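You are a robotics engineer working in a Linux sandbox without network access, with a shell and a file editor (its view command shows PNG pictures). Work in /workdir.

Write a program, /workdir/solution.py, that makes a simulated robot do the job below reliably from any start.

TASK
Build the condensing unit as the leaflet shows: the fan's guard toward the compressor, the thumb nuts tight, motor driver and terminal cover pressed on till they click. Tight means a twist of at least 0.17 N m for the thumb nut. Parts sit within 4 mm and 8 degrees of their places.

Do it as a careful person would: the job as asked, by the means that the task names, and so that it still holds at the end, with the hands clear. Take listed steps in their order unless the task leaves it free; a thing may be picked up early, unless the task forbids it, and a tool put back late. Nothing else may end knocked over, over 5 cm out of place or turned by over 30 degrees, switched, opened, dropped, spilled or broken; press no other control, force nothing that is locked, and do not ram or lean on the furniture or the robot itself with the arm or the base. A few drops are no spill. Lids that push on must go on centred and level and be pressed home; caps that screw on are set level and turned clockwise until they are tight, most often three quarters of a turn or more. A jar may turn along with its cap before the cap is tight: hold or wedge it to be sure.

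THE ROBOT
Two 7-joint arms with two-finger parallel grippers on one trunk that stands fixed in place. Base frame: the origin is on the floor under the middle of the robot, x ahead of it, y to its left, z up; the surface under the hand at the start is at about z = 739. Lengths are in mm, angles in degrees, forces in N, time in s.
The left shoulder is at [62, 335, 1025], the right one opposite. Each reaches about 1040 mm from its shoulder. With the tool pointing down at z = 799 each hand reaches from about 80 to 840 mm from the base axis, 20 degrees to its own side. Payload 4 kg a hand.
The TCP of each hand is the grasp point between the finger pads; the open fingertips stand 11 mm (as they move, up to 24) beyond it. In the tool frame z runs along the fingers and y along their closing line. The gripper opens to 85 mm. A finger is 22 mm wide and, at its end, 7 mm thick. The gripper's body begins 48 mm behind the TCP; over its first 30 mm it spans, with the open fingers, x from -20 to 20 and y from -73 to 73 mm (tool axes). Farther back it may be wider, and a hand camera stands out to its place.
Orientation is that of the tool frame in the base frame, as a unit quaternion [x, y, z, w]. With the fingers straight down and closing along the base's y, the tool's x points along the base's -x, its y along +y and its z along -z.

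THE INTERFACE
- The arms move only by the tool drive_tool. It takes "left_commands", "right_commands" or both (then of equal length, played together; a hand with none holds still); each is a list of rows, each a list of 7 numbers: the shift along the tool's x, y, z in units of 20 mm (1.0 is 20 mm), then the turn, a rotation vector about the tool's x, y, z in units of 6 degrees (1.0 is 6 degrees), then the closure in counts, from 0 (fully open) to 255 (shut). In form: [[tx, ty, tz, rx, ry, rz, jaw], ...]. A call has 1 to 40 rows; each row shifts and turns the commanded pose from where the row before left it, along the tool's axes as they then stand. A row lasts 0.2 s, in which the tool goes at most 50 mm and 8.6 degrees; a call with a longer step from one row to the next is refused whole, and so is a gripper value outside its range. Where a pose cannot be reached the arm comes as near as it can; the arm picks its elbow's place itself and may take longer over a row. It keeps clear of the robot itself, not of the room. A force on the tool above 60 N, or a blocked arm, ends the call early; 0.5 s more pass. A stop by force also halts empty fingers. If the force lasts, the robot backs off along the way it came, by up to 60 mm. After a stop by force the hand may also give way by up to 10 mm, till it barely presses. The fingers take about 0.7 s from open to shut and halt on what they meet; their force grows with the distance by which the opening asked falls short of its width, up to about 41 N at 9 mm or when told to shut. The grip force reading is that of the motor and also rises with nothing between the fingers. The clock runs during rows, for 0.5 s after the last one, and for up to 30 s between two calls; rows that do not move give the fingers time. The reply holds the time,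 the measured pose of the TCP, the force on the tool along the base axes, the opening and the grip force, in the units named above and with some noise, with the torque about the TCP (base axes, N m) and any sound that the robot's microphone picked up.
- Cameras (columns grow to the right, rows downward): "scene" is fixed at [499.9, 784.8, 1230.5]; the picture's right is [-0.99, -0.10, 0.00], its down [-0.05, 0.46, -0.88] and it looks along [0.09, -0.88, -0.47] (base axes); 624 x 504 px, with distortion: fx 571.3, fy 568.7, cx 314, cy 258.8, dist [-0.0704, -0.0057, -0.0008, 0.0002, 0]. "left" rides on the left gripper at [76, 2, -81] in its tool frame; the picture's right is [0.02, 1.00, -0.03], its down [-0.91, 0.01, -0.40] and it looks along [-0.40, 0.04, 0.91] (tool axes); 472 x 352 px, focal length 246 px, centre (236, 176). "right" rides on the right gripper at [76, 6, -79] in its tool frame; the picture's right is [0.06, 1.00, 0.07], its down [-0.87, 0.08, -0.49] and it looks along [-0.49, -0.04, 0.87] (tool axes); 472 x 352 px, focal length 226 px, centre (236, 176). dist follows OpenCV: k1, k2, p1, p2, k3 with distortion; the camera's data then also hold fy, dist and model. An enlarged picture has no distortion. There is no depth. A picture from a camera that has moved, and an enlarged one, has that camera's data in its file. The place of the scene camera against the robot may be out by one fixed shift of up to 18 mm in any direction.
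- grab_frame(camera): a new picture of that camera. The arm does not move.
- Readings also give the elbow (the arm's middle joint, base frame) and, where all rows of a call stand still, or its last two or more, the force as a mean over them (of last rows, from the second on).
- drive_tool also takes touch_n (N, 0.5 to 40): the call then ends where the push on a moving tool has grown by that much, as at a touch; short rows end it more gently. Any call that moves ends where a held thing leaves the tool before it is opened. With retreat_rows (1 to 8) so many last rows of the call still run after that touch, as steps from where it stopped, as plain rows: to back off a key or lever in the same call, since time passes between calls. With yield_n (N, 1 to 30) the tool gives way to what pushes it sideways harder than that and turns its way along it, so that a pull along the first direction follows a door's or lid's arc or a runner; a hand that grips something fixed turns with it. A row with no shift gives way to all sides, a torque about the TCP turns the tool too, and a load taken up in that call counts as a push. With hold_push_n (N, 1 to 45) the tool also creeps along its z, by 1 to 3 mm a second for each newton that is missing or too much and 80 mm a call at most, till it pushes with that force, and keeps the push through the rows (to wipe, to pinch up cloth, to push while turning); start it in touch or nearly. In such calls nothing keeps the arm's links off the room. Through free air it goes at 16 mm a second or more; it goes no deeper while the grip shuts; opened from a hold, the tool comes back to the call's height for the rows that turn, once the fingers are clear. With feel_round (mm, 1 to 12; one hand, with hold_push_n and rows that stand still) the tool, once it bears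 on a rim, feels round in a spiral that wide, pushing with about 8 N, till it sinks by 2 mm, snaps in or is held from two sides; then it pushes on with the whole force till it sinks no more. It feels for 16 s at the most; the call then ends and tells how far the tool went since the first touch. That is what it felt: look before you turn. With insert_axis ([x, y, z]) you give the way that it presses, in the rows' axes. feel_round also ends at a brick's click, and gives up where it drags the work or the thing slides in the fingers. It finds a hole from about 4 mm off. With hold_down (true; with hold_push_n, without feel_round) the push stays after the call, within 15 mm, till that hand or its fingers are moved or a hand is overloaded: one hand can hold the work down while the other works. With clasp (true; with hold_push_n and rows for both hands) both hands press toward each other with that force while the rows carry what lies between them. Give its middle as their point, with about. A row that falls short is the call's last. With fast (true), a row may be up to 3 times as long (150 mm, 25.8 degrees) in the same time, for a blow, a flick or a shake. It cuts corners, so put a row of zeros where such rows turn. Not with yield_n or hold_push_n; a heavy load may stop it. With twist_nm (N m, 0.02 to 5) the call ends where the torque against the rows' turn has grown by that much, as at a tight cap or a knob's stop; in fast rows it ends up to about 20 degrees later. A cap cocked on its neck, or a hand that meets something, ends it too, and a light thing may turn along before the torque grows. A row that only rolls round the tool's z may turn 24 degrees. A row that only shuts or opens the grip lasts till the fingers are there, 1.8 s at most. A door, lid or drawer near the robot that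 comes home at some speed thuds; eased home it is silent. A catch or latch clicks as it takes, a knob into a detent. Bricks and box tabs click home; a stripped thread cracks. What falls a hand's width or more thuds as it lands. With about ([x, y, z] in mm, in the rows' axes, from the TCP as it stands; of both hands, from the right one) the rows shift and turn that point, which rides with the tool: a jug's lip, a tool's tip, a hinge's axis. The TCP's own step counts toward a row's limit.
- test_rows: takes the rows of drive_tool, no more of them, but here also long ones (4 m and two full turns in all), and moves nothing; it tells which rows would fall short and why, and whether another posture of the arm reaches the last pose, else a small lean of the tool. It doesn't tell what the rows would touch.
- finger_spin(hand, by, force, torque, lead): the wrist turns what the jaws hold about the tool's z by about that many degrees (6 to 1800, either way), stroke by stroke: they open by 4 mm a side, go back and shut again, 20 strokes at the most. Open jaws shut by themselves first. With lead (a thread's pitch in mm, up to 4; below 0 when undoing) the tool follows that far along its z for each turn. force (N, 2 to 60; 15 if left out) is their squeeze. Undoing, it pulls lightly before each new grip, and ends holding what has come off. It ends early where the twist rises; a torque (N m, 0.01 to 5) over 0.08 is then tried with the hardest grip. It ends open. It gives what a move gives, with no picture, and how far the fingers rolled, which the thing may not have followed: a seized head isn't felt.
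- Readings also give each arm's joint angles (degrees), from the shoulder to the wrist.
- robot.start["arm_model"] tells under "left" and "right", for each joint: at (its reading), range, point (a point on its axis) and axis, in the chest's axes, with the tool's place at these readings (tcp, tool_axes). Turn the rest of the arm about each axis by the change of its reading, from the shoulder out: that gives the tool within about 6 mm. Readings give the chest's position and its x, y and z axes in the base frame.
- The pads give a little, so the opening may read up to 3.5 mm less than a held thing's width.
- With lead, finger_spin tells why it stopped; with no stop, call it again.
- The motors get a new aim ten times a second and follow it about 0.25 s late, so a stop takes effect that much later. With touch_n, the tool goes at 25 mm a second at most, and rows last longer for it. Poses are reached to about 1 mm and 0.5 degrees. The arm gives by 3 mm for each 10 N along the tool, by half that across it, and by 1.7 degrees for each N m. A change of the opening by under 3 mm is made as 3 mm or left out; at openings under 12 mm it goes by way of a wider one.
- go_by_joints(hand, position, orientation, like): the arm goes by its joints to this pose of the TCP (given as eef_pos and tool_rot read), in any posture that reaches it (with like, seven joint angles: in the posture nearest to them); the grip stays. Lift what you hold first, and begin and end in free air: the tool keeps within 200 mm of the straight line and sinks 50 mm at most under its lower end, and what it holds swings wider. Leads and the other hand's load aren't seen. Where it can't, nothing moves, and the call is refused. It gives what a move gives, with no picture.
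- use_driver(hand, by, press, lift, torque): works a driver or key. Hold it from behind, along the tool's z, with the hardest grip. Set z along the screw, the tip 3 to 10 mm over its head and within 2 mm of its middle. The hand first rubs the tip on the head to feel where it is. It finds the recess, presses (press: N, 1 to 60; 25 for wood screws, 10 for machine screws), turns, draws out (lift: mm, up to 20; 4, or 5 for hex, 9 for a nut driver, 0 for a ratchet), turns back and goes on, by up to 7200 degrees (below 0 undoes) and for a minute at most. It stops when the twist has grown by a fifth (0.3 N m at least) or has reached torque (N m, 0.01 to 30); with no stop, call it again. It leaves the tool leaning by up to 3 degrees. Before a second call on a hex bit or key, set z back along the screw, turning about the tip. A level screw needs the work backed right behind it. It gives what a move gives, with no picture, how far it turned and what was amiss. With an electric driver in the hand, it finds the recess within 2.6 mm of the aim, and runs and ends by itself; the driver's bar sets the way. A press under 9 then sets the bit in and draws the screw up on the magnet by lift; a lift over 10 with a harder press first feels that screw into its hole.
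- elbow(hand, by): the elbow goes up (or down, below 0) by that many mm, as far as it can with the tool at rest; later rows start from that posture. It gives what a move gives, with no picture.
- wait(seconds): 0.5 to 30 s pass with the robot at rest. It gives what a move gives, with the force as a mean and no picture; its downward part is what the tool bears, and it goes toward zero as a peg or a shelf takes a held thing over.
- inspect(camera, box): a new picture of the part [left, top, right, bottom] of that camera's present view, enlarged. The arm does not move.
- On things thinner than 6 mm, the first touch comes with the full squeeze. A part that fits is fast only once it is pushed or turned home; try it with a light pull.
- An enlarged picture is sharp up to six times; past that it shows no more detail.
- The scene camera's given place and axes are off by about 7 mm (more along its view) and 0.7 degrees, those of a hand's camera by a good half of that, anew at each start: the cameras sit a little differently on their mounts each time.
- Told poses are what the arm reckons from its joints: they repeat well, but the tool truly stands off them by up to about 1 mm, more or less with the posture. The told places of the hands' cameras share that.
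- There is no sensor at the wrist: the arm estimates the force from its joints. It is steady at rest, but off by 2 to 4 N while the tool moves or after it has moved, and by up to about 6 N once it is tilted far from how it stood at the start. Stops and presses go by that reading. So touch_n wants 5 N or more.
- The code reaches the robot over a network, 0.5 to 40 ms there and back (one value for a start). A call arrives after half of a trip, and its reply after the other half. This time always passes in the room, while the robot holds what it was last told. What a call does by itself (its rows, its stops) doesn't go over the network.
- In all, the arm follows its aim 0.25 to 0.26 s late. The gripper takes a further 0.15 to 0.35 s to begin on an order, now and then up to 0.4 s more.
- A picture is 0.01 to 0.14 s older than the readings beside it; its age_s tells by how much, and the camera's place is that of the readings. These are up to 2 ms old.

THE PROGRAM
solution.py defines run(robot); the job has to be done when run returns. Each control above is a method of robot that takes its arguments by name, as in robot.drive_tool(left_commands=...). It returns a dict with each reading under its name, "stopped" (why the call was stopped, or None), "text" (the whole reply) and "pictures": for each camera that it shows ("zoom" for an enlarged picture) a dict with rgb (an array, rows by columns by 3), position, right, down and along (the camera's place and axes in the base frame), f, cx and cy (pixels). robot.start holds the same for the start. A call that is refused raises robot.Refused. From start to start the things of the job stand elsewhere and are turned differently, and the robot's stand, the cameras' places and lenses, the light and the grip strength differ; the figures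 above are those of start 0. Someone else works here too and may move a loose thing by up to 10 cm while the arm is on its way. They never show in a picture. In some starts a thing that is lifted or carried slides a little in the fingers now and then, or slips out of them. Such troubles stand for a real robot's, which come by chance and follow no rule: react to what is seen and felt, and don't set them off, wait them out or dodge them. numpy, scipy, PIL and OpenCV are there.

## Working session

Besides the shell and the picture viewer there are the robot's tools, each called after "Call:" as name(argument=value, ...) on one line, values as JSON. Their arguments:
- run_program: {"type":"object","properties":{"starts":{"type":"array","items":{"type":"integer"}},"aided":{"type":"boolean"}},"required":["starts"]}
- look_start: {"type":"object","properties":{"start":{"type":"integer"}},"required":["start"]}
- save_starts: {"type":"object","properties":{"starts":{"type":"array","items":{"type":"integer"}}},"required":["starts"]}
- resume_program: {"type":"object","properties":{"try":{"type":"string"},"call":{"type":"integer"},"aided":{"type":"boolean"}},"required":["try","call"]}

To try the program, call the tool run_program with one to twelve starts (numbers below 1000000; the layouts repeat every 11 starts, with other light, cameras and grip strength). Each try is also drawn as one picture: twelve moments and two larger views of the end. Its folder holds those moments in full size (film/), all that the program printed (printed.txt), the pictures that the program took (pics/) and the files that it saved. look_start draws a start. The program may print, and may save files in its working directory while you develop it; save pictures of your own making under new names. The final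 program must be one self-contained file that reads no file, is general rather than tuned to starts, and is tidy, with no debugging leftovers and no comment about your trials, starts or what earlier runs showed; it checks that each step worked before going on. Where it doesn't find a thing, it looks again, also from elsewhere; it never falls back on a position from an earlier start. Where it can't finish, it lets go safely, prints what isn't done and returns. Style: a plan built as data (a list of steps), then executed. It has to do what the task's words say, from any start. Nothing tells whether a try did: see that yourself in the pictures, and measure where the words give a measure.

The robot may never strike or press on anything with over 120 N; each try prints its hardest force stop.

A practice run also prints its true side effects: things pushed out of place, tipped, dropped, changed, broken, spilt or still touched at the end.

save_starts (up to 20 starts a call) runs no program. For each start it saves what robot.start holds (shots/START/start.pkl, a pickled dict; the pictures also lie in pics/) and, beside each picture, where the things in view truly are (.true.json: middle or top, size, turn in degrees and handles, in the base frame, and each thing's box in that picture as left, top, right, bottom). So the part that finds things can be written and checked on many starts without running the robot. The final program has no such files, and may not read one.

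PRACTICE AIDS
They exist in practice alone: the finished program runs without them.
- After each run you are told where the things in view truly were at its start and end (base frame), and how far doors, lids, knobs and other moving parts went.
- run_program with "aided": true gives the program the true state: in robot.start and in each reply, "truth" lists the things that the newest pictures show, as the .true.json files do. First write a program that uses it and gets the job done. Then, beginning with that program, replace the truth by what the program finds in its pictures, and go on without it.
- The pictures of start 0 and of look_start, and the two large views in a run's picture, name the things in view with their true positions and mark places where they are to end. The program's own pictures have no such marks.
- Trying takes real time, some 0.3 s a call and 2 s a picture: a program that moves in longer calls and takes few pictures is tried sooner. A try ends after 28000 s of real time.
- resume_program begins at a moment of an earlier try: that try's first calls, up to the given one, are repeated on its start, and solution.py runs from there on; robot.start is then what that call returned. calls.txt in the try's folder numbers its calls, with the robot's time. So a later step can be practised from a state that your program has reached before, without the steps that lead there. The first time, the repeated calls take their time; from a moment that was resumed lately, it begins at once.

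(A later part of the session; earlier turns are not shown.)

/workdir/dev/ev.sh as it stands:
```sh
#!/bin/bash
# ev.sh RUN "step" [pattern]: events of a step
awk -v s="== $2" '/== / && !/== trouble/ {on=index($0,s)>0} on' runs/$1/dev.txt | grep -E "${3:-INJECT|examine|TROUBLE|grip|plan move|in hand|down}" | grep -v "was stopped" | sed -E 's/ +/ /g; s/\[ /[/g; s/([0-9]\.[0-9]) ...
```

Call:
run_program(starts=[311,312,313,314,315,316,317,318,319,320,321,322])

```text
start 311: the program ran to its end; ended at 1550 s after 632 calls; force stops 0; side effects: none; picture: runs/042_start311/film.png
truly, at the start (base frame, mm): compressor mount middle [569.0, 12.0, 753.0], turned -56.0 degrees; compressor mount middle [632.0, -164.0, 753.0], turned -92.0 degrees; compressor mount middle [679.0, -150.0, 753.0], turned -51.0 degrees; small compressor middle [828.0, -114.0, 799.0], turned -91.0 degrees; guarded fan middle [666.0, 349.0, 789.0], turned -96.0 degrees; finned condenser middle [677.0, 495.0, 812.0], turned 79.0 degrees; small receiver middle [728.0, 427.0, 812.0], turned 65.0 degrees; discharge pipe middle [688.0, 554.0, 771.0], turned 169.0 degrees; liquid pipe middle [615.0, 445.0, 772.0], turned 169.0 degrees; thumb nut middle [540.0, -52.0, 753.0], turned -64.0 degrees; thumb nut middle [580.0, -51.0, 753.0], turned -62.0 degrees; thumb nut middle [556.0, -150.0, 753.0], turned -48.0 degrees; terminal cover middle [691.0, -195.0, 754.0], turned -91.0 degrees; motor driver middle [903.0, -262.0, 769.0], turned -37.0 degrees; base pan middle [684.0, 140.0, 766.0], turned -80.0 degrees
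truly, at the end (base frame, mm): compressor mount middle [726.0, 100.0, 764.0], turned -47.0 degrees; compressor mount middle [625.0, 93.0, 764.0], turned -74.0 degrees; compressor mount middle [682.0, 10.0, 764.0], turned -44.0 degrees; small compressor middle [679.0, 53.0, 825.0], turned -86.0 degrees; guarded fan middle [670.0, 210.0, 800.0], turned -86.0 degrees; finned condenser middle [668.0, 241.0, 817.0], turned 94.0 degrees; small receiver middle [592.0, 155.0, 817.0], turned -9.0 degrees; discharge pipe middle [704.0, 164.0, 888.0], turned 76.0 degrees; liquid pipe middle [603.0, 196.0, 889.0], turned -103.0 degrees; thumb nut middle [682.0, 10.0, 783.0], turned -82.0 degrees; thumb nut middle [725.0, 100.0, 783.0], turned -157.0 degrees; thumb nut middle [626.0, 93.0, 783.0], turned -126.0 degrees; terminal cover middle [673.0, 57.0, 857.0], turned -47.0 degrees; motor driver middle [593.0, 30.0, 780.0], turned 93.0 degrees; parts board middle [676.0, 492.0, 753.0], turned -101.0 degrees
Trouble with 'set mount 2': the fingers did not get hold of the mount.
The condensing unit is built.

start 312: the program ran to its end; ended at 1786 s after 626 calls; force stops 0; side effects: none; picture: runs/042_start312/film.png
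truly, at the start (base frame, mm): compressor mount middle [554.0, -301.0, 745.0], turned -58.0 degrees; compressor mount middle [534.0, -137.0, 745.0], turned -71.0 degrees; compressor mount middle [606.0, -256.0, 745.0], turned -89.0 degrees; small compressor middle [775.0, -236.0, 795.0], turned -80.0 degrees; guarded fan middle [671.0, 231.0, 784.0], turned -95.0 degrees; finned condenser middle [710.0, 373.0, 810.0], turned 89.0 degrees; small receiver middle [778.0, 307.0, 810.0], turned 67.0 degrees; discharge pipe middle [711.0, 438.0, 765.0], turned 179.0 degrees; liquid pipe middle [651.0, 306.0, 766.0], turned 179.0 degrees; thumb nut middle [583.0, -209.0, 745.0], turned -94.0 degrees; thumb nut middle [537.0, -248.0, 745.0], turned -114.0 degrees; thumb nut middle [577.0, -104.0, 745.0], turned -105.0 degrees; terminal cover middle [635.0, -414.0, 746.0], turned -101.0 degrees; motor driver middle [764.0, -341.0, 762.0], turned 10.0 degrees; base pan middle [752.0, 13.0, 759.0], turned -80.0 degrees
truly, at the end (base frame, mm): compressor mount middle [602.0, -42.0, 757.0], turned -15.0 degrees; compressor mount middle [712.0, -62.0, 757.0], turned -147.0 degrees; compressor mount middle [641.0, -146.0, 757.0], turned -106.0 degrees; small compressor middle [649.0, -99.0, 824.0], turned -100.0 degrees; guarded fan middle [682.0, 70.0, 796.0], turned -100.0 degrees; finned condenser middle [688.0, 105.0, 816.0], turned 80.0 degrees; small receiver middle [583.0, 33.0, 816.0], turned 83.0 degrees; discharge pipe middle [706.0, 13.0, 894.0], turned -118.0 degrees; liquid pipe middle [605.0, 75.0, 895.0], turned -118.0 degrees; thumb nut middle [711.0, -62.0, 778.0], turned -67.0 degrees; thumb nut middle [603.0, -42.0, 778.0], turned -25.0 degrees; thumb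 nut middle [640.0, -146.0, 778.0], turned 82.0 degrees; terminal cover middle [644.0, -94.0, 860.0], turned -41.0 degrees; motor driver middle [550.0, -101.0, 775.0], turned 80.0 degrees; parts board middle [709.0, 368.0, 744.0], turned -91.0 degrees
Trouble with 'bring the studs within reach': the fingers did not get hold of the thumb nut.
The condensing unit is built.

start 313: the program ran to its end; ended at 1434 s after 592 calls; force stops 0; side effects: none; picture: runs/042_start313/film.png
truly, at the start (base frame, mm): compressor mount middle [629.0, -245.0, 752.0], turned -69.0 degrees; compressor mount middle [566.0, -268.0, 752.0], turned -98.0 degrees; compressor mount middle [604.0, -350.0, 752.0], turned -105.0 degrees; small compressor middle [729.0, -256.0, 801.0], turned -99.0 degrees; guarded fan middle [810.0, 173.0, 790.0], turned -93.0 degrees; finned condenser middle [680.0, 336.0, 815.0], turned 96.0 degrees; small receiver middle [754.0, 281.0, 815.0], turned -153.0 degrees; discharge pipe middle [674.0, 400.0, 771.0], turned -174.0 degrees; liquid pipe middle [632.0, 265.0, 772.0], turned -173.0 degrees; thumb nut middle [506.0, -164.0, 752.0], turned -102.0 degrees; thumb nut middle [537.0, -235.0, 752.0], turned -84.0 degrees; thumb nut middle [543.0, -384.0, 752.0], turned -63.0 degrees; terminal cover middle [654.0, -371.0, 753.0], turned -96.0 degrees; motor driver middle [676.0, -441.0, 769.0], turned 41.0 degrees; base pan middle [738.0, -18.0, 766.0], turned -95.0 degrees
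truly, at the end (base frame, mm): compressor mount middle [720.0, -71.0, 764.0], turned -112.0 degrees; compressor mount middle [638.0, -141.0, 764.0], turned -53.0 degrees; compressor mount middle [617.0, -35.0, 764.0], turned -75.0 degrees; small compressor middle [653.0, -98.0, 829.0], turned -110.0 degrees; guarded fan middle [712.0, 61.0, 802.0], turned -110.0 degrees; finned condenser middle [723.0, 93.0, 821.0], turned 71.0 degrees; small receiver middle [610.0, 40.0, 821.0], turned -153.0 degrees; discharge pipe middle [726.0, 1.0, 898.0], turned -127.0 degrees; liquid pipe middle [639.0, 76.0, 899.0], turned -127.0 degrees; thumb nut middle [719.0, -72.0, 784.0], turned 160.0 degrees; thumb nut middle [637.0, -141.0, 784.0], turned 46.0 degrees; thumb nut middle [618.0, -35.0, 784.0], turned -56.0 degrees; terminal cover middle [649.0, -91.0, 864.0], turned -51.0 degrees; motor driver middle [558.0, -83.0, 781.0], turned 70.0 degrees; parts board middle [681.0, 332.0, 752.0], turned -84.0 degrees
The condensing unit is built.

start 314: the program ran to its end; ended at 1764 s after 722 calls; force stops 0; side effects: none; picture: runs/042_start314/film.png
truly, at the start (base frame, mm): compressor mount middle [658.0, -324.0, 750.0], turned -98.0 degrees; compressor mount middle [553.0, -303.0, 750.0], turned -69.0 degrees; compressor mount middle [592.0, -364.0, 750.0], turned -77.0 degrees; small compressor middle [761.0, -356.0, 799.0], turned -104.0 degrees; guarded fan middle [775.0, 130.0, 788.0], turned -99.0 degrees; finned condenser middle [712.0, 325.0, 813.0], turned 86.0 degrees; small receiver middle [776.0, 258.0, 813.0], turned -69.0 degrees; discharge pipe middle [717.0, 389.0, 769.0], turned 176.0 degrees; liquid pipe middle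 [653.0, 263.0, 770.0], turned 176.0 degrees; thumb nut middle [514.0, -210.0, 750.0], turned -73.0 degrees; thumb nut middle [484.0, -299.0, 750.0], turned -102.0 degrees; thumb nut middle [523.0, -384.0, 750.0], turned -120.0 degrees; terminal cover middle [474.0, -412.0, 751.0], turned -74.0 degrees; motor driver middle [666.0, -496.0, 767.0], turned -33.0 degrees; base pan middle [720.0, -90.0, 763.0], turned -103.0 degrees
truly, at the end (base frame, mm): compressor mount middle [746.0, -161.0, 761.0], turned -85.0 degrees; compressor mount middle [667.0, -233.0, 761.0], turned -57.0 degrees; compressor mount middle [643.0, -128.0, 761.0], turned -76.0 degrees; small compressor middle [680.0, -189.0, 826.0], turned -107.0 degrees; guarded fan middle [734.0, -28.0, 800.0], turned -108.0 degrees; finned condenser middle [744.0, 3.0, 819.0], turned 72.0 degrees; small receiver middle [633.0, -53.0, 819.0], turned -38.0 degrees; discharge pipe middle [750.0, -88.0, 895.0], turned -125.0 degrees; liquid pipe middle [660.0, -15.0, 896.0], turned -125.0 degrees; thumb nut middle [746.0, -161.0, 781.0], turned -143.0 degrees; thumb nut middle [666.0, -234.0, 781.0], turned 104.0 degrees; thumb nut middle [643.0, -128.0, 781.0], turned -39.0 degrees; terminal cover middle [676.0, -183.0, 862.0], turned -14.0 degrees; motor driver middle [585.0, -178.0, 779.0], turned 72.0 degrees; parts board middle [712.0, 321.0, 749.0], turned -94.0 degrees
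Trouble with 'set thumb nut 3': the fingers did not get hold of the thumb nut.
Trouble with 'set the motor driver': the right arm was stopped on its way.
Trouble with 'set the fan': the fan has slipped or met something.
The condensing unit is built.

start 315: the program ran to its end; ended at 1814 s after 614 calls; force stops 0; side effects: none; picture: runs/042_start315/film.png
truly, at the start (base frame, mm): compressor mount middle [631.0, -245.0, 754.0], turned -86.0 degrees; compressor mount middle [602.0, -32.0, 754.0], turned -126.0 degrees; compressor mount middle [627.0, -74.0, 754.0], turned -73.0 degrees; small compressor middle [833.0, -124.0, 806.0], turned -54.0 degrees; guarded fan middle [705.0, 345.0, 795.0], turned -74.0 degrees; finned condenser middle [678.0, 525.0, 822.0], turned 75.0 degrees; small receiver middle [730.0, 442.0, 822.0], turned 102.0 degrees; discharge pipe middle [696.0, 591.0, 775.0], turned 165.0 degrees; liquid pipe middle [602.0, 473.0, 776.0], turned 165.0 degrees; thumb nut middle [534.0, -83.0, 754.0], turned -78.0 degrees; thumb nut middle [716.0, -78.0, 754.0], turned -119.0 degrees; thumb nut middle [620.0, -146.0, 754.0], turned -81.0 degrees; terminal cover middle [723.0, -275.0, 755.0], turned -118.0 degrees; motor driver middle [824.0, -271.0, 772.0], turned 10.0 degrees; base pan middle [730.0, 138.0, 769.0], turned -83.0 degrees
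truly, at the end (base frame, mm): compressor mount middle [589.0, 99.0, 767.0], turned -91.0 degrees; compressor mount middle [700.0, 70.0, 767.0], turned -104.0 degrees; compressor mount middle [620.0, -11.0, 767.0], turned -109.0 degrees; small compressor middle [633.0, 37.0, 836.0], turned -105.0 degrees; guarded fan middle [681.0, 211.0, 808.0], turned -105.0 degrees; finned condenser middle [690.0, 246.0, 828.0], turned 75.0 degrees; small receiver middle [575.0, 180.0, 828.0], turned 42.0 degrees; discharge pipe middle [702.0, 148.0, 910.0], turned -122.0 degrees; liquid pipe middle [602.0, 221.0, 911.0], turned -123.0 degrees; thumb nut middle [620.0, -11.0, 788.0], turned 59.0 degrees; thumb nut middle [701.0, 71.0, 788.0], turned -6.0 degrees; thumb nut middle [590.0, 100.0, 788.0], turned -119.0 degrees; terminal cover middle [628.0, 44.0, 874.0], turned -74.0 degrees; motor driver middle [530.0, 43.0, 785.0], turned 75.0 degrees; parts board middle [677.0, 521.0, 753.0], turned -105.0 degrees
The condensing unit is built.

start 316: the program ran to its end; ended at 1557 s after 622 calls; force stops 0; side effects: none; picture: runs/042_start316/film.png
truly, at the start (base frame, mm): compressor mount middle [503.0, -256.0, 741.0], turned -84.0 degrees; compressor mount middle [598.0, -221.0, 741.0], turned -120.0 degrees; compressor mount middle [532.0, -225.0, 741.0], turned -137.0 degrees; small compressor middle [757.0, -272.0, 787.0], turned -85.0 degrees; guarded fan middle [792.0, 213.0, 777.0], turned -94.0 degrees; finned condenser middle [716.0, 393.0, 801.0], turned 55.0 degrees; small receiver middle [735.0, 307.0, 801.0], turned 66.0 degrees; discharge pipe middle [752.0, 442.0, 759.0], turned 145.0 degrees; liquid pipe middle [638.0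, 372.0, 760.0], turned 145.0 degrees; thumb nut middle [538.0, -140.0, 741.0], turned -62.0 degrees; thumb nut middle [546.0, -301.0, 741.0], turned -88.0 degrees; thumb nut middle [743.0, -176.0, 741.0], turned -103.0 degrees; terminal cover middle [617.0, -399.0, 742.0], turned -119.0 degrees; motor driver middle [721.0, -391.0, 757.0], turned -15.0 degrees
truly, at the end (base frame, mm): compressor mount middle [616.0, -9.0, 752.0], turned -87.0 degrees; compressor mount middle [629.0, -110.0, 752.0], turned -130.0 degrees; compressor mount middle [709.0, -48.0, 752.0], turned -178.0 degrees; small compressor middle [647.0, -69.0, 814.0], turned -112.0 degrees; guarded fan middle [708.0, 77.0, 788.0], turned -112.0 degrees; finned condenser middle [720.0, 108.0, 806.0], turned 68.0 degrees; small receiver middle [612.0, 62.0, 806.0], turned 6.0 degrees; discharge pipe middle [720.0, 21.0, 878.0], turned -129.0 degrees; liquid pipe middle [640.0, 96.0, 880.0], turned -130.0 degrees; thumb nut middle [629.0, -111.0, 771.0], turned 160.0 degrees; thumb nut middle [615.0, -10.0, 771.0], turned -117.0 degrees; thumb nut middle [710.0, -48.0, 771.0], turned 112.0 degrees; terminal cover middle [643.0, -63.0, 847.0], turned -76.0 degrees; motor driver middle [556.0, -52.0, 768.0], turned 68.0 degrees; parts board middle [714.0, 390.0, 740.0], turned -125.0 degrees
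Trouble with 'set mount 1': the fingers did not get hold of the mount.
The condensing unit is built.

start 317: the program ran to its end; ended at 1473 s after 599 calls; force stops 0; side effects: none; picture: runs/042_start317/film.png
truly, at the start (base frame, mm): compressor mount middle [484.0, 213.0, 746.0], turned -57.0 degrees; compressor mount middle [588.0, 276.0, 746.0], turned -17.0 degrees; compressor mount middle [544.0, 156.0, 746.0], turned -70.0 degrees; small compressor middle [783.0, 341.0, 795.0], turned -60.0 degrees; guarded fan middle [393.0, 640.0, 784.0], turned -45.0 degrees; finned condenser middle [385.0, 845.0, 809.0], turned 127.0 degrees; small receiver middle [477.0, 836.0, 809.0], turned -141.0 degrees; discharge pipe middle [346.0, 896.0, 765.0], turned -143.0 degrees; liquid pipe middle [380.0, 758.0, 766.0], turned -143.0 degrees; thumb nut middle [695.0, 234.0, 746.0], turned -38.0 degrees; thumb nut middle [605.0, 189.0, 746.0], turned -88.0 degrees; thumb nut middle [606.0, 99.0, 746.0], turned -54.0 degrees; terminal cover middle [652.0, 52.0, 747.0], turned -37.0 degrees; motor driver middle [883.0, 279.0, 763.0], turned 27.0 degrees; base pan middle [523.0, 436.0, 759.0], turned -13.0 degrees; parts board middle [387.0, 841.0, 745.0], turned -53.0 degrees
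truly, at the end (base frame, mm): compressor mount middle [664.0, 423.0, 758.0], turned -28.0 degrees; compressor mount middle [585.0, 497.0, 758.0], turned -47.0 degrees; compressor mount middle [561.0, 391.0, 758.0], turned -55.0 degrees; small compressor middle [619.0, 434.0, 823.0], turned -13.0 degrees; guarded fan middle [454.0, 473.0, 796.0], turned -12.0 degrees; finned condenser middle [420.0, 480.0, 815.0], turned 168.0 degrees; small receiver middle [487.0, 375.0, 815.0], turned -143.0 degrees; discharge pipe middle [511.0, 494.0, 892.0], turned 150.0 degrees; liquid pipe middle [447.0, 398.0, 893.0], turned 150.0 degrees; thumb nut middle [585.0, 496.0, 778.0], turned -47.0 degrees; thumb nut middle [665.0, 423.0, 778.0], turned 139.0 degrees; thumb nut middle [561.0, 391.0, 778.0], turned -151.0 degrees; terminal cover middle [613.0, 429.0, 859.0], turned -38.0 degrees; motor driver middle [616.0, 337.0, 775.0], turned 167.0 degrees; base pan middle [523.0, 436.0, 759.0], turned -13.0 degrees
The condensing unit is built.

start 318: the program ran to its end; ended at 1739 s after 606 calls; force stops 0; side effects: none; picture: runs/042_start318/film.png
truly, at the start (base frame, mm): compressor mount middle [501.0, -182.0, 749.0], turned -94.0 degrees; compressor mount middle [563.0, -372.0, 749.0], turned -94.0 degrees; compressor mount middle [574.0, -415.0, 749.0], turned -78.0 degrees; small compressor middle [695.0, -446.0, 800.0], turned -108.0 degrees; guarded fan middle [738.0, 82.0, 789.0], turned -107.0 degrees; finned condenser middle [726.0, 243.0, 815.0], turned 86.0 degrees; small receiver middle [794.0, 172.0, 815.0], turned 78.0 degrees; discharge pipe middle [731.0, 311.0, 769.0], turned 176.0 degrees; liquid pipe middle [663.0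, 177.0, 770.0], turned 176.0 degrees; thumb nut middle [484.0, -534.0, 749.0], turned -130.0 degrees; thumb nut middle [455.0, -356.0, 749.0], turned -78.0 degrees; thumb nut middle [533.0, -437.0, 749.0], turned -99.0 degrees; terminal cover middle [547.0, -309.0, 750.0], turned -129.0 degrees; motor driver middle [610.0, -556.0, 767.0], turned -21.0 degrees; base pan middle [740.0, -165.0, 763.0], turned -123.0 degrees; parts board middle [726.0, 239.0, 748.0], turned -94.0 degrees
truly, at the end (base frame, mm): compressor mount middle [672.0, -183.0, 761.0], turned -97.0 degrees; compressor mount middle [764.0, -249.0, 761.0], turned -38.0 degrees; compressor mount middle [662.0, -297.0, 761.0], turned -94.0 degrees; small compressor middle [690.0, -257.0, 830.0], turned -125.0 degrees; guarded fan middle [794.0, -112.0, 802.0], turned -125.0 degrees; finned condenser middle [815.0, -82.0, 822.0], turned 55.0 degrees; small receiver middle [686.0, -104.0, 822.0], turned 109.0 degrees; discharge pipe middle [791.0, -176.0, 902.0], turned -143.0 degrees; liquid pipe middle [724.0, -75.0, 903.0], turned -143.0 degrees; thumb nut middle [672.0, -183.0, 782.0], turned -119.0 degrees; thumb nut middle [661.0, -297.0, 782.0], turned 52.0 degrees; terminal cover middle [688.0, -249.0, 867.0], turned -114.0 degrees; motor driver middle [597.0, -215.0, 779.0], turned 55.0 degrees
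The condensing unit is built.

start 319: the program ran to its end; ended at 1559 s after 637 calls; force stops 0; side effects: none; picture: runs/042_start319/film.png
truly, at the start (base frame, mm): compressor mount middle [553.0, -300.0, 746.0], turned -79.0 degrees; compressor mount middle [604.0, -345.0, 746.0], turned -85.0 degrees; compressor mount middle [514.0, -421.0, 746.0], turned -91.0 degrees; small compressor middle [696.0, -388.0, 792.0], turned -118.0 degrees; guarded fan middle [699.0, 115.0, 782.0], turned -120.0 degrees; finned condenser middle [689.0, 255.0, 806.0], turned 88.0 degrees; small receiver middle [751.0, 195.0, 806.0], turned -68.0 degrees; discharge pipe middle [691.0, 315.0, 764.0], turned 178.0 degrees; liquid pipe middle [636.0, 195.0, 765.0], turned 178.0 degrees; thumb nut middle [481.0, -259.0, 746.0], turned -94.0 degrees; thumb nut middle [607.0, -547.0, 746.0], turned -70.0 degrees; thumb nut middle [555.0, -381.0, 746.0], turned -90.0 degrees; terminal cover middle [498.0, -304.0, 747.0], turned -121.0 degrees; motor driver middle [707.0, -522.0, 762.0], turned -25.0 degrees; parts board middle [689.0, 251.0, 746.0], turned -92.0 degrees; leaflet middle [931.0, -515.0, 863.0], turned -123.0 degrees
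truly, at the end (base frame, mm): compressor mount middle [694.0, -240.0, 758.0], turned -90.0 degrees; compressor mount middle [748.0, -154.0, 758.0], turned -38.0 degrees; compressor mount middle [646.0, -151.0, 758.0], turned -76.0 degrees; small compressor middle [696.0, -196.0, 819.0], turned -92.0 degrees; guarded fan middle [704.0, -39.0, 793.0], turned -92.0 degrees; finned condenser middle [705.0, -6.0, 811.0], turned 88.0 degrees; small receiver middle [619.0, -84.0, 811.0], turned -53.0 degrees; discharge pipe middle [734.0, -87.0, 883.0], turned 70.0 degrees; liquid pipe middle [634.0, -44.0, 884.0], turned 70.0 degrees; thumb nut middle [748.0, -155.0, 776.0], turned -111.0 degrees; thumb nut middle [647.0, -151.0, 776.0], turned -151.0 degrees; thumb nut middle [694.0, -240.0, 776.0], turned 98.0 degrees; terminal cover middle [691.0, -191.0, 852.0], turned -62.0 degrees; motor driver middle [606.0, -210.0, 774.0], turned 88.0 degrees
Trouble with 'set mount 2': the fingers did not get hold of the mount.
The condensing unit is built.

start 320: the program ran to its end; ended at 1721 s after 678 calls; force stops 0; side effects: none; picture: runs/042_start320/film.png
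truly, at the start (base frame, mm): compressor mount middle [699.0, -69.0, 742.0], turned -41.0 degrees; compressor mount middle [750.0, -162.0, 742.0], turned -111.0 degrees; compressor mount middle [611.0, -159.0, 742.0], turned -110.0 degrees; small compressor middle [879.0, -108.0, 791.0], turned -62.0 degrees; guarded fan middle [653.0, 343.0, 781.0], turned -78.0 degrees; finned condenser middle [606.0, 511.0, 806.0], turned 89.0 degrees; small receiver middle [674.0, 448.0, 806.0], turned -68.0 degrees; discharge pipe middle [608.0, 575.0, 762.0], turned 179.0 degrees; liquid pipe middle [550.0, 446.0, 763.0], turned 179.0 degrees; thumb nut middle [685.0, -131.0, 742.0], turned -90.0 degrees; thumb nut middle [556.0, -6.0, 742.0], turned -91.0 degrees; thumb nut middle [627.0, -247.0, 742.0], turned -97.0 degrees; terminal cover middle [697.0, -214.0, 743.0], turned -95.0 degrees; motor driver middle [929.0, -252.0, 759.0], turned 13.0 degrees; base pan middle [766.0, 165.0, 756.0], turned -127.0 degrees; parts board middle [606.0, 507.0, 742.0], turned -91.0 degrees
truly, at the end (base frame, mm): compressor mount middle [725.0, 91.0, 754.0], turned -31.0 degrees; compressor mount middle [622.0, 59.0, 754.0], turned -102.0 degrees; compressor mount middle [645.0, 164.0, 754.0], turned -79.0 degrees; small compressor middle [653.0, 94.0, 819.0], turned -133.0 degrees; guarded fan middle [770.0, 216.0, 793.0], turned -133.0 degrees; finned condenser middle [793.0, 240.0, 812.0], turned 47.0 degrees; small receiver middle [670.0, 237.0, 812.0], turned -146.0 degrees; discharge pipe middle [759.0, 155.0, 888.0], turned -151.0 degrees; liquid pipe middle [710.0, 259.0, 889.0], turned -151.0 degrees; thumb nut middle [621.0, 59.0, 774.0], turned -145.0 degrees;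 thumb nut middle [724.0, 91.0, 774.0], turned -139.0 degrees; thumb nut middle [646.0, 164.0, 774.0], turned -150.0 degrees; terminal cover middle [652.0, 101.0, 855.0], turned -95.0 degrees; motor driver middle [572.0, 144.0, 772.0], turned 47.0 degrees; parts board middle [606.0, 507.0, 742.0], turned -91.0 degrees
Trouble with 'set the receiver': the left arm was stopped on its way.
Trouble with 'set the liquid pipe': the left arm was stopped on its way.
Trouble with 'set the liquid pipe': the liquid pipe has slipped.
The condensing unit is built.

start 321: the program ran to its end; ended at 1627 s after 640 calls; force stops 0; side effects: none; picture: runs/042_start321/film.png
truly, at the start (base frame, mm): compressor mount middle [600.0, -98.0, 743.0], turned -90.0 degrees; compressor mount middle [643.0, -213.0, 743.0], turned -92.0 degrees; compressor mount middle [650.0, -422.0, 743.0], turned -136.0 degrees; small compressor middle [763.0, -293.0, 791.0], turned -72.0 degrees; guarded fan middle [848.0, 171.0, 780.0], turned -76.0 degrees; finned condenser middle [652.0, 307.0, 805.0], turned 84.0 degrees; small receiver middle [712.0, 240.0, 805.0], turned 63.0 degrees; discharge pipe middle [659.0, 370.0, 762.0], turned 174.0 degrees; liquid pipe middle [592.0, 248.0, 763.0], turned 174.0 degrees; thumb nut middle [538.0, -136.0, 743.0], turned -56.0 degrees; thumb nut middle [523.0, -239.0, 743.0], turned -75.0 degrees; thumb nut middle [483.0, -389.0, 743.0], turned -126.0 degrees; terminal cover middle [606.0, -403.0, 744.0], turned -89.0 degrees; motor driver middle [780.0, -428.0, 760.0], turned 15.0 degrees; parts board middle [652.0, 304.0, 743.0], turned -96.0 degrees; base pan middle [764.0, -47.0, 756.0], turned -82.0 degrees
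truly, at the end (base frame, mm): compressor mount middle [624.0, -116.0, 755.0], turned -133.0 degrees; compressor mount middle [707.0, -50.0, 755.0], turned -43.0 degrees; compressor mount middle [607.0, -11.0, 755.0], turned -122.0 degrees; small compressor middle [641.0, -74.0, 818.0], turned -111.0 degrees; guarded fan middle [703.0, 78.0, 792.0], turned -112.0 degrees; finned condenser middle [716.0, 110.0, 811.0], turned 68.0 degrees; small receiver middle [604.0, 63.0, 811.0], turned 78.0 degrees; discharge pipe middle [715.0, 20.0, 885.0], turned -129.0 degrees; liquid pipe middle [633.0, 97.0, 886.0], turned -129.0 degrees; thumb nut middle [706.0, -51.0, 774.0], turned -55.0 degrees; thumb nut middle [623.0, -116.0, 774.0], turned 21.0 degrees; thumb nut middle [608.0, -12.0, 774.0], turned 103.0 degrees; terminal cover middle [637.0, -68.0, 853.0], turned -29.0 degrees; motor driver middle [548.0, -57.0, 772.0], turned 68.0 degrees; parts board middle [652.0, 304.0, 743.0], turned -96.0 degrees
Trouble with 'set mount 1': the mount has slipped or met something.
Trouble with 'set thumb nut 3': the right arm was stopped on its way.
The condensing unit is built.

start 322: the program ran to its end; ended at 1609 s after 656 calls; force stops 0; side effects: none; picture: runs/042_start322/film.png
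truly, at the start (base frame, mm): compressor mount middle [569.0, 12.0, 753.0], turned -56.0 degrees; compressor mount middle [632.0, -164.0, 753.0], turned -92.0 degrees; compressor mount middle [679.0, -150.0, 753.0], turned -51.0 degrees; small compressor middle [828.0, -114.0, 799.0], turned -91.0 degrees; guarded fan middle [666.0, 349.0, 789.0], turned -96.0 degrees; finned condenser middle [677.0, 495.0, 812.0], turned 79.0 degrees; small receiver middle [728.0, 427.0, 812.0], turned 65.0 degrees; discharge pipe middle [688.0, 554.0, 771.0], turned 169.0 degrees; liquid pipe middle [615.0, 445.0, 772.0], turned 169.0 degrees; thumb nut middle [540.0, -52.0, 753.0], turned -64.0 degrees; thumb nut middle [580.0, -51.0, 753.0], turned -62.0 degrees; thumb nut middle [556.0, -150.0, 753.0], turned -48.0 degrees; terminal cover middle [691.0, -195.0, 754.0], turned -91.0 degrees; motor driver middle [903.0, -262.0, 769.0], turned -37.0 degrees; base pan middle [684.0, 140.0, 766.0], turned -80.0 degrees; parts board middle [676.0, 492.0, 753.0], turned -101.0 degrees
truly, at the end (base frame, mm): compressor mount middle [727.0, 102.0, 764.0], turned -47.0 degrees; compressor mount middle [626.0, 95.0, 764.0], turned -75.0 degrees; compressor mount middle [683.0, 12.0, 764.0], turned 3.0 degrees; small compressor middle [680.0, 55.0, 825.0], turned -86.0 degrees; guarded fan middle [672.0, 211.0, 800.0], turned -86.0 degrees; finned condenser middle [669.0, 243.0, 817.0], turned 94.0 degrees; small receiver middle [593.0, 157.0, 817.0], turned -10.0 degrees; discharge pipe middle [706.0, 166.0, 888.0], turned 76.0 degrees; liquid pipe middle [603.0, 197.0, 889.0], turned -104.0 degrees; thumb nut middle [682.0, 12.0, 783.0], turned -86.0 degrees; thumb nut middle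 [726.0, 101.0, 783.0], turned -127.0 degrees; thumb nut middle [627.0, 95.0, 783.0], turned -117.0 degrees; terminal cover middle [674.0, 59.0, 857.0], turned -46.0 degrees; motor driver middle [593.0, 32.0, 780.0], turned 94.0 degrees; parts board middle [676.0, 492.0, 753.0], turned -101.0 degrees
Trouble with 'set the condenser': the left arm was stopped on its way.
The condensing unit is built.
```

View /workdir/runs/042_start318/film.png

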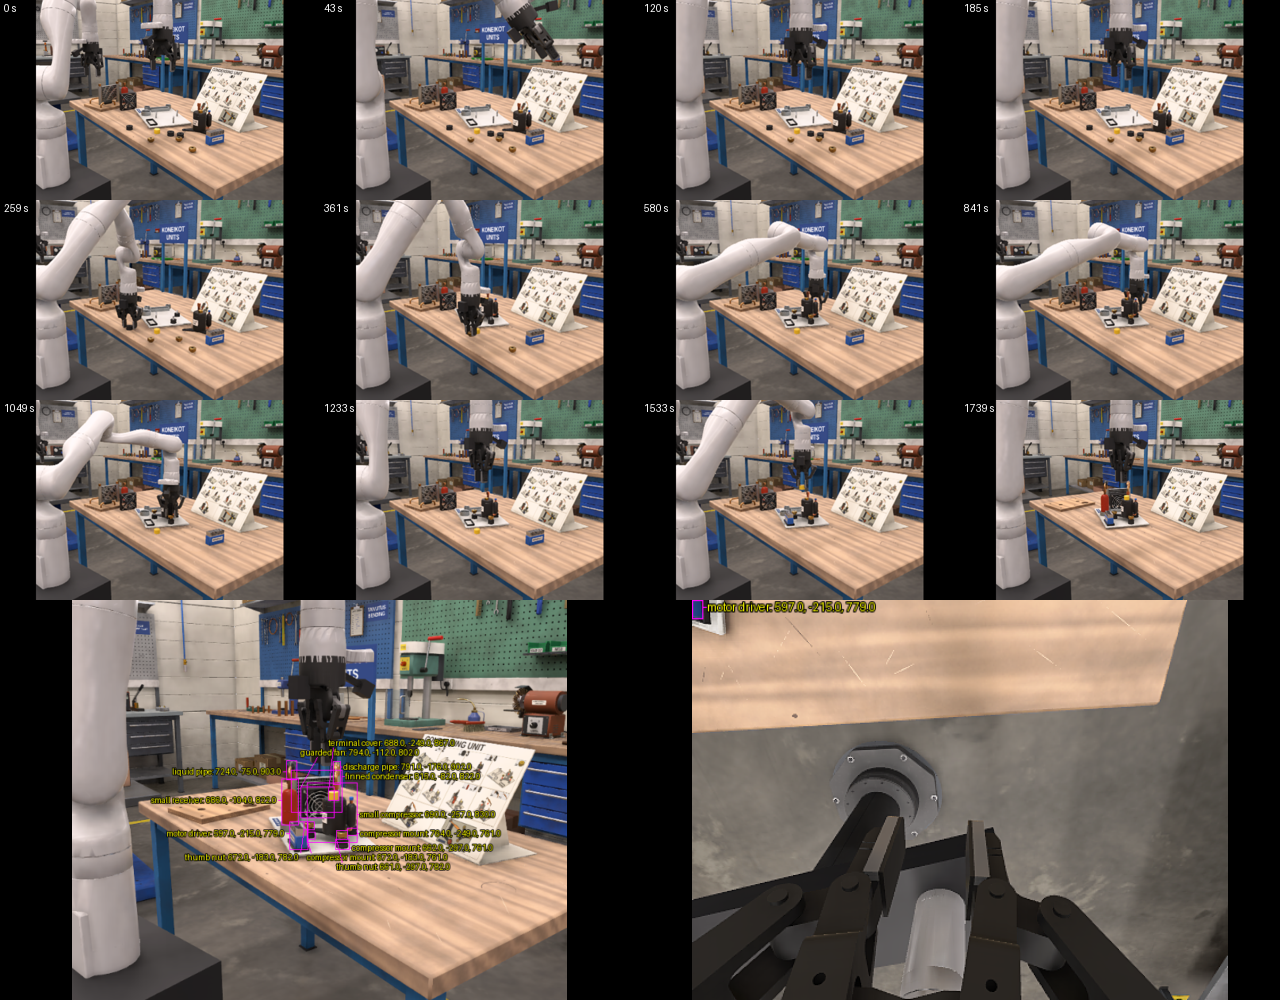

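```bash
cd /workdir; cat /tmp/ex041a.txt | cut -c1-170; ls runs/042_start316; sed -n 75,125p runs/042_start316/calls.txt | cut -c1-200; cat dev/pics.py
```

```text
calls.txt
film
film.png
pics
printed.txt
solution.py
75 167.1 s drive_tool
76 167.1 s inspect
77 173.2 s drive_tool
78 173.3 s inspect
79 175.2 s drive_tool
80 176.7 s drive_tool
81 178.2 s drive_tool
82 179.6 s drive_tool
83 181.5 s drive_tool
84 187.5 s drive_tool
85 194.5 s drive_tool
86 194.5 s inspect
87 202.1 s drive_tool
88 207.5 s drive_tool
89 207.5 s inspect
90 207.6 s inspect
91 208.2 s inspect
92 212.0 s drive_tool
93 212.1 s inspect
94 215.7 s drive_tool
95 215.8 s inspect
96 215.9 s inspect
97 219.3 s drive_tool
98 219.4 s inspect
99 223.0 s drive_tool
100 223.1 s inspect
101 227.8 s drive_tool
102 227.8 s inspect
103 233.0 s drive_tool
104 233.1 s inspect
105 238.2 s drive_tool
106 238.3 s inspect
107 255.8 s drive_tool
108 255.8 s inspect
109 259.0 s drive_tool
110 259.0 s inspect
111 262.4 s drive_tool
112 262.4 s inspect
113 267.0 s drive_tool
114 267.1 s inspect
115 272.2 s drive_tool
116 272.3 s inspect
117 277.4 s drive_tool
118 277.5 s inspect
119 293.8 s drive_tool
120 294.5 s drive_tool
121 298.1 s go_by_joints
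122 305.0 s drive_tool
123 305.0 s inspect
124 306.7 s drive_tool
125 308.2 s drive_tool
import sys,glob,cv2,numpy as np,json
run=glob.glob(f'/workdir/runs/{sys.argv[1]}*')[0]
calls=[int(l.split()[0]) for l in open(run+'/calls.txt') if 'inspect' in l]
fs=sorted(glob.glob(run+'/pics/*_zoom.png'),key=lambda f:int(f.split('/')[-1].split('_')[0]))
print(len(calls),len(fs))
ims=[]
for a in sys.argv[2:]:
    k=int(np.argmin(np.abs(np.array(calls)-int(a)))); im=cv2.imread(fs[k]); im=(255*(im/255)**.7).astype(np.uint8); cv2.putText(im,str(calls[k]),(5,15),0,.5,(0,0,255)); ims.append(im)
    j=json.load(open(fs[k][:-3]+'json')); print(calls[k],j.get('position'),j.get('along'))
c=min(len(ims),3 if len(ims)<=9 else 4)
while len(ims)%c: ims.append(ims[0]*0)
cv2.imwrite('/workdir/view/s.png',np.vstack([np.hstack(ims[i:i+c]) for i in range(0,len(ims),c)]))
```

```bash
cd /workdir && python3 dev/pics.py 042_start316 78 93 95 96 98 100 102 104 106 108 110 112 114 116 118 123 | tail -3
```

```text
116 [523.0, -285.4, 1113.3] [0.2727, 0.0455, -0.961]
118 [537.7, -441.0, 1080.3] [0.2334, 0.446, -0.8641]
123 [549.4, -194.2, 930.6] [-0.0615, -0.048, -0.997]
```

View /workdir/view/s.png

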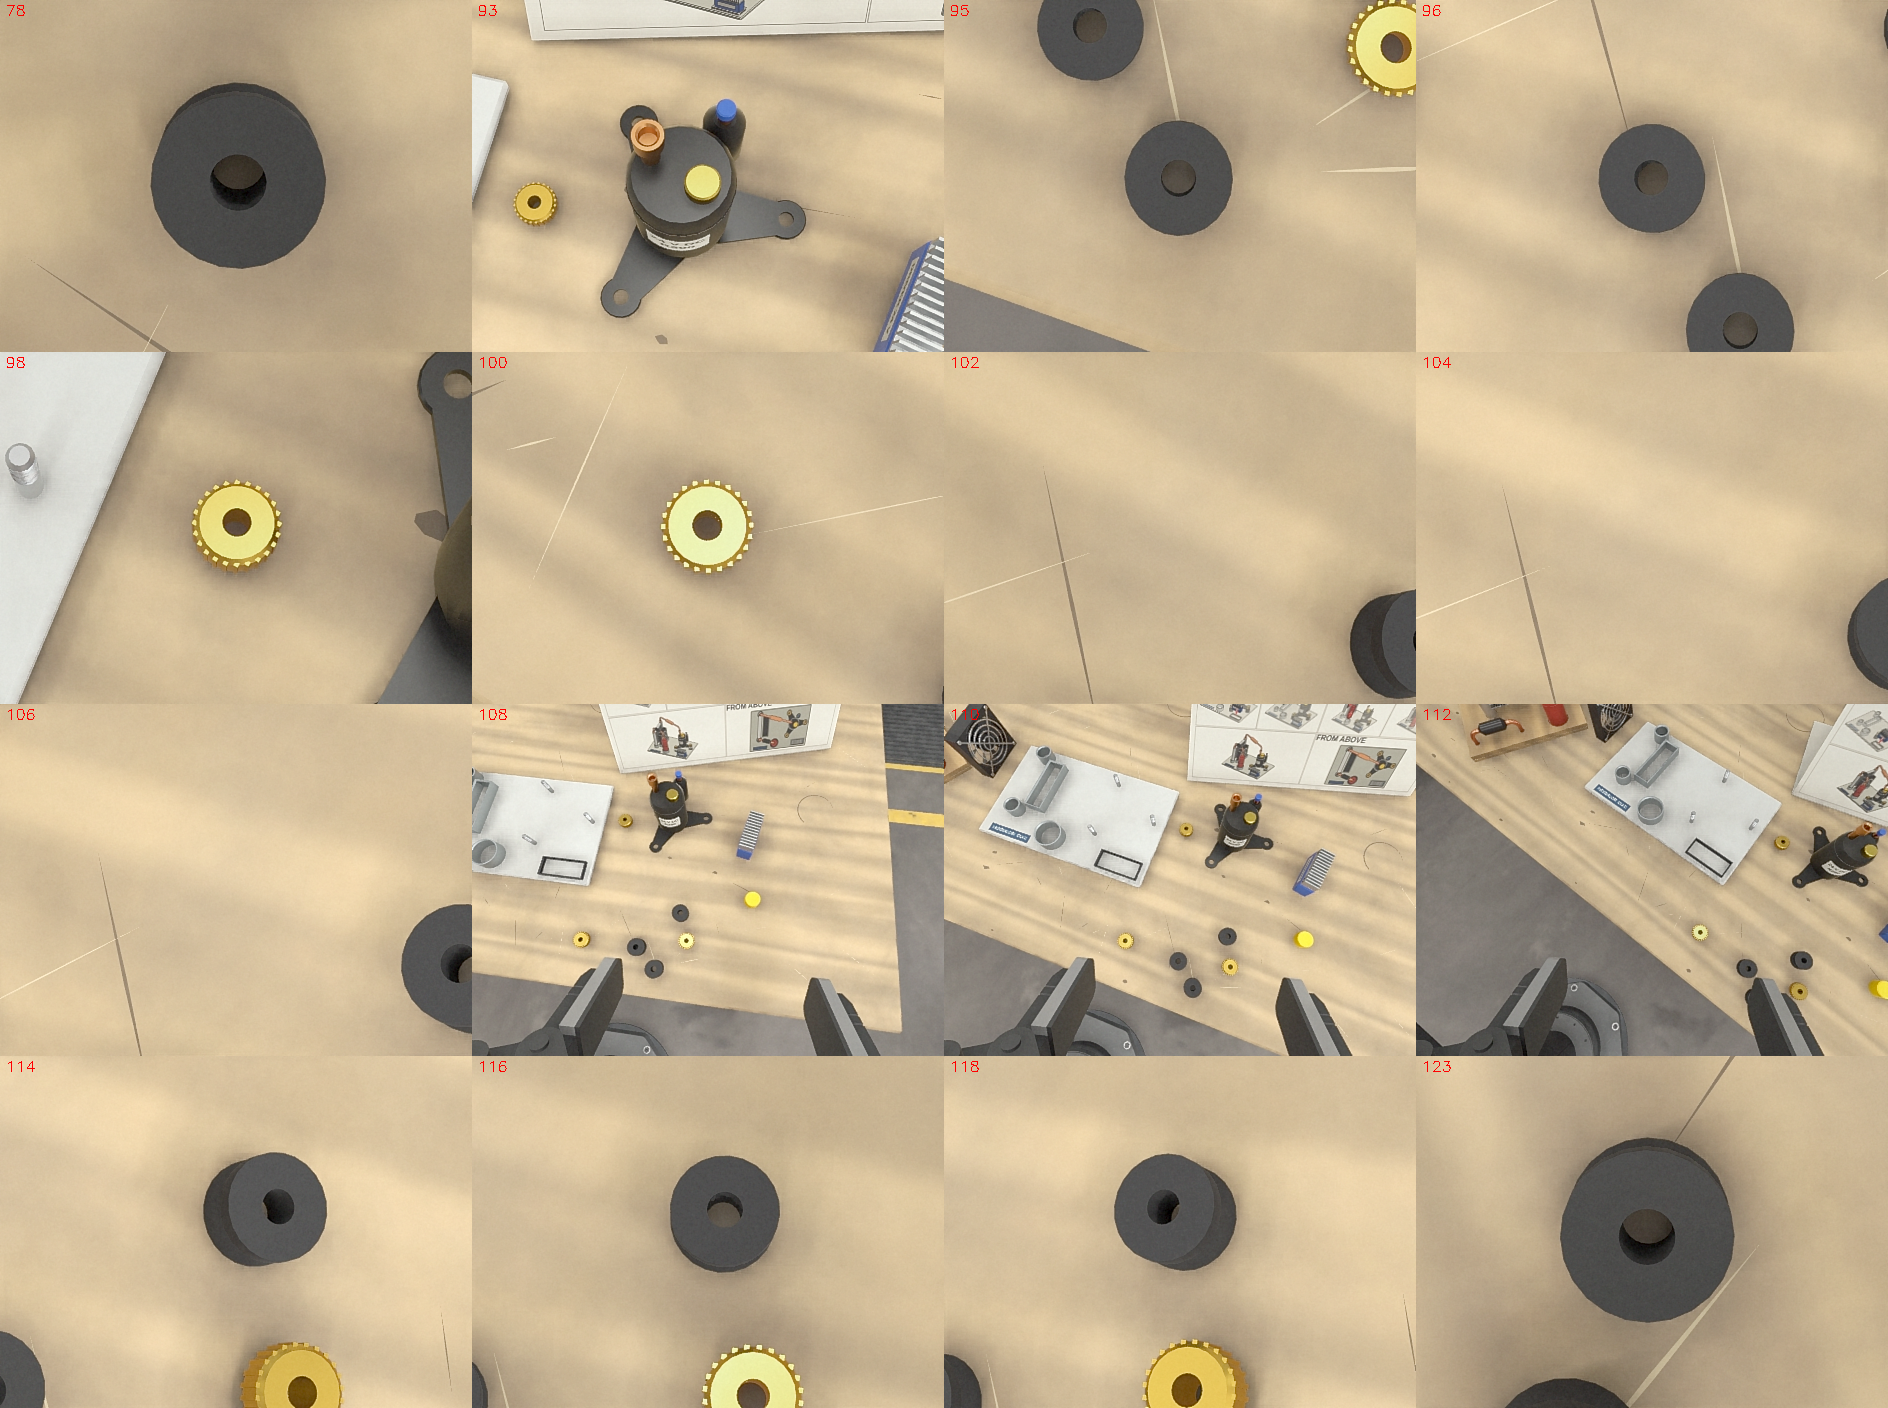

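```bash
cd /workdir && for r in 233 239 241; do echo == $r; W=150 dev/ev.sh 041_start$r "set the fan" "INJECT|examine fan|TROUBLE" | head -5; done; cat dev/multi.py dev/st.py; cat dev/state11.py | cut -c1-300 | head; cat /tmp/ex041a.txt; pgrep -f ex_test | wc -l
```

```text
== 233
[748] INJECTED DROP fan [766.8 127.2 837.7]
[749] TROUBLE the fan has slipped
[768] examine fan [685.3 84.6 860.1] -> fan [699.9 78.7 800.7] tilt 0.0 bottom 19.1 support 0.0
[785] examine fan [800. 180. 748.8] -> fan [799.9 199.6 756.1] tilt 81.0 bottom 0.0 support 0.78
[789] TROUBLE the hands can't move the fan as it lies
== 239
[693] INJECTED DROP fan [700.9 80.0 856.7]
[693] TROUBLE the fan has slipped
[710] examine fan [700.9 80.0 856.7] -> fan [701.5 47.2 767.5 ] tilt 73.5 bottom 0.0 support 0.0
[727] examine fan [695. 25. 757.1] -> fan [693.3 25.2 766.4] tilt 78.5 bottom 11.3 support 0.89
[732] TROUBLE the hands can't move the fan as it lies
== 241
[652] INJECTED DROP fan [765.4 -58.2 862.1]
[653] TROUBLE the fan has slipped
[663] examine fan [774.7 -98.7 868.0] -> fan [781.6 -91.3 842.3] tilt 10.4 bottom 45.1 support 0.0
[676] examine fan [785. 25. 765.8] -> fan [785.1 31.8 763.0] tilt 82.1 bottom 0.0 support 0.98
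[680] TROUBLE the hands can't move the fan as it lies
import sys,glob,cv2,numpy as np
rows=[]
for a in sys.argv[1:]:
    run,call=a.split(':')
    f=sorted(glob.glob(f'/workdir/runs/{run}/snaps/*_{call}_*'))[-1]
    im=cv2.imread(f); rows+=[im[:,i:i+472] for i in range(0,im.shape[1],472)]
while len(rows)%3: rows.append(rows[0]*0)
cv2.imwrite('/workdir/view/s.png',np.vstack([np.hstack(rows[i:i+3]) for i in range(0,len(rows),3)]))
import sys,glob,base64
f=glob.glob(f'/workdir/runs/{sys.argv[1]}/states/{sys.argv[2]}.pkl')[0]
open('/workdir/dev/state.py','w').write(f"import base64\nSTATE = pickle.loads(base64.b64decode({base64.b64encode(open(f,'rb').read())!r}))\nCOUNT[1] = {sys.argv[2]}\n")
import base64
STATE = pickle.loads(base64.b64decode(b'gASVbBAAAAAAAAAojAF4lIwWbnVtcHkuX2NvcmUubXVsdGlhcnJheZSMBnNjYWxhcpSTlIwFbnVtcHmUjAVkdHlwZZSTlIwCZjiUiYiHlFKUKEsDjAE8lE5OTkr/////Sv////9LAHSUYkMIYstwdK4eh0CUhpRSlEc/7glBBc1lTV2UKGgBjAxfcmVjb25zdHJ1Y3SUk5RoBIwHbmRhcnJheZSTlEsAhZRDAWKUh5RSlChLAUsChZRoBowCZjiUiYiH
COUNT[1] = 373
3
```

```bash
cd /workdir && python3 dev/multi.py 041_start233:785 041_start239:727 041_start241:676; grep -n "guard" runs/041_start241/dev.txt | head -3; ls runs/041_start241/snaps | grep guard
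```

```text
20:[61] guard [0.03 0.48]
404:[680] guard [0.25 0.85]
008_61_guard.png
172_680_guard.png
```

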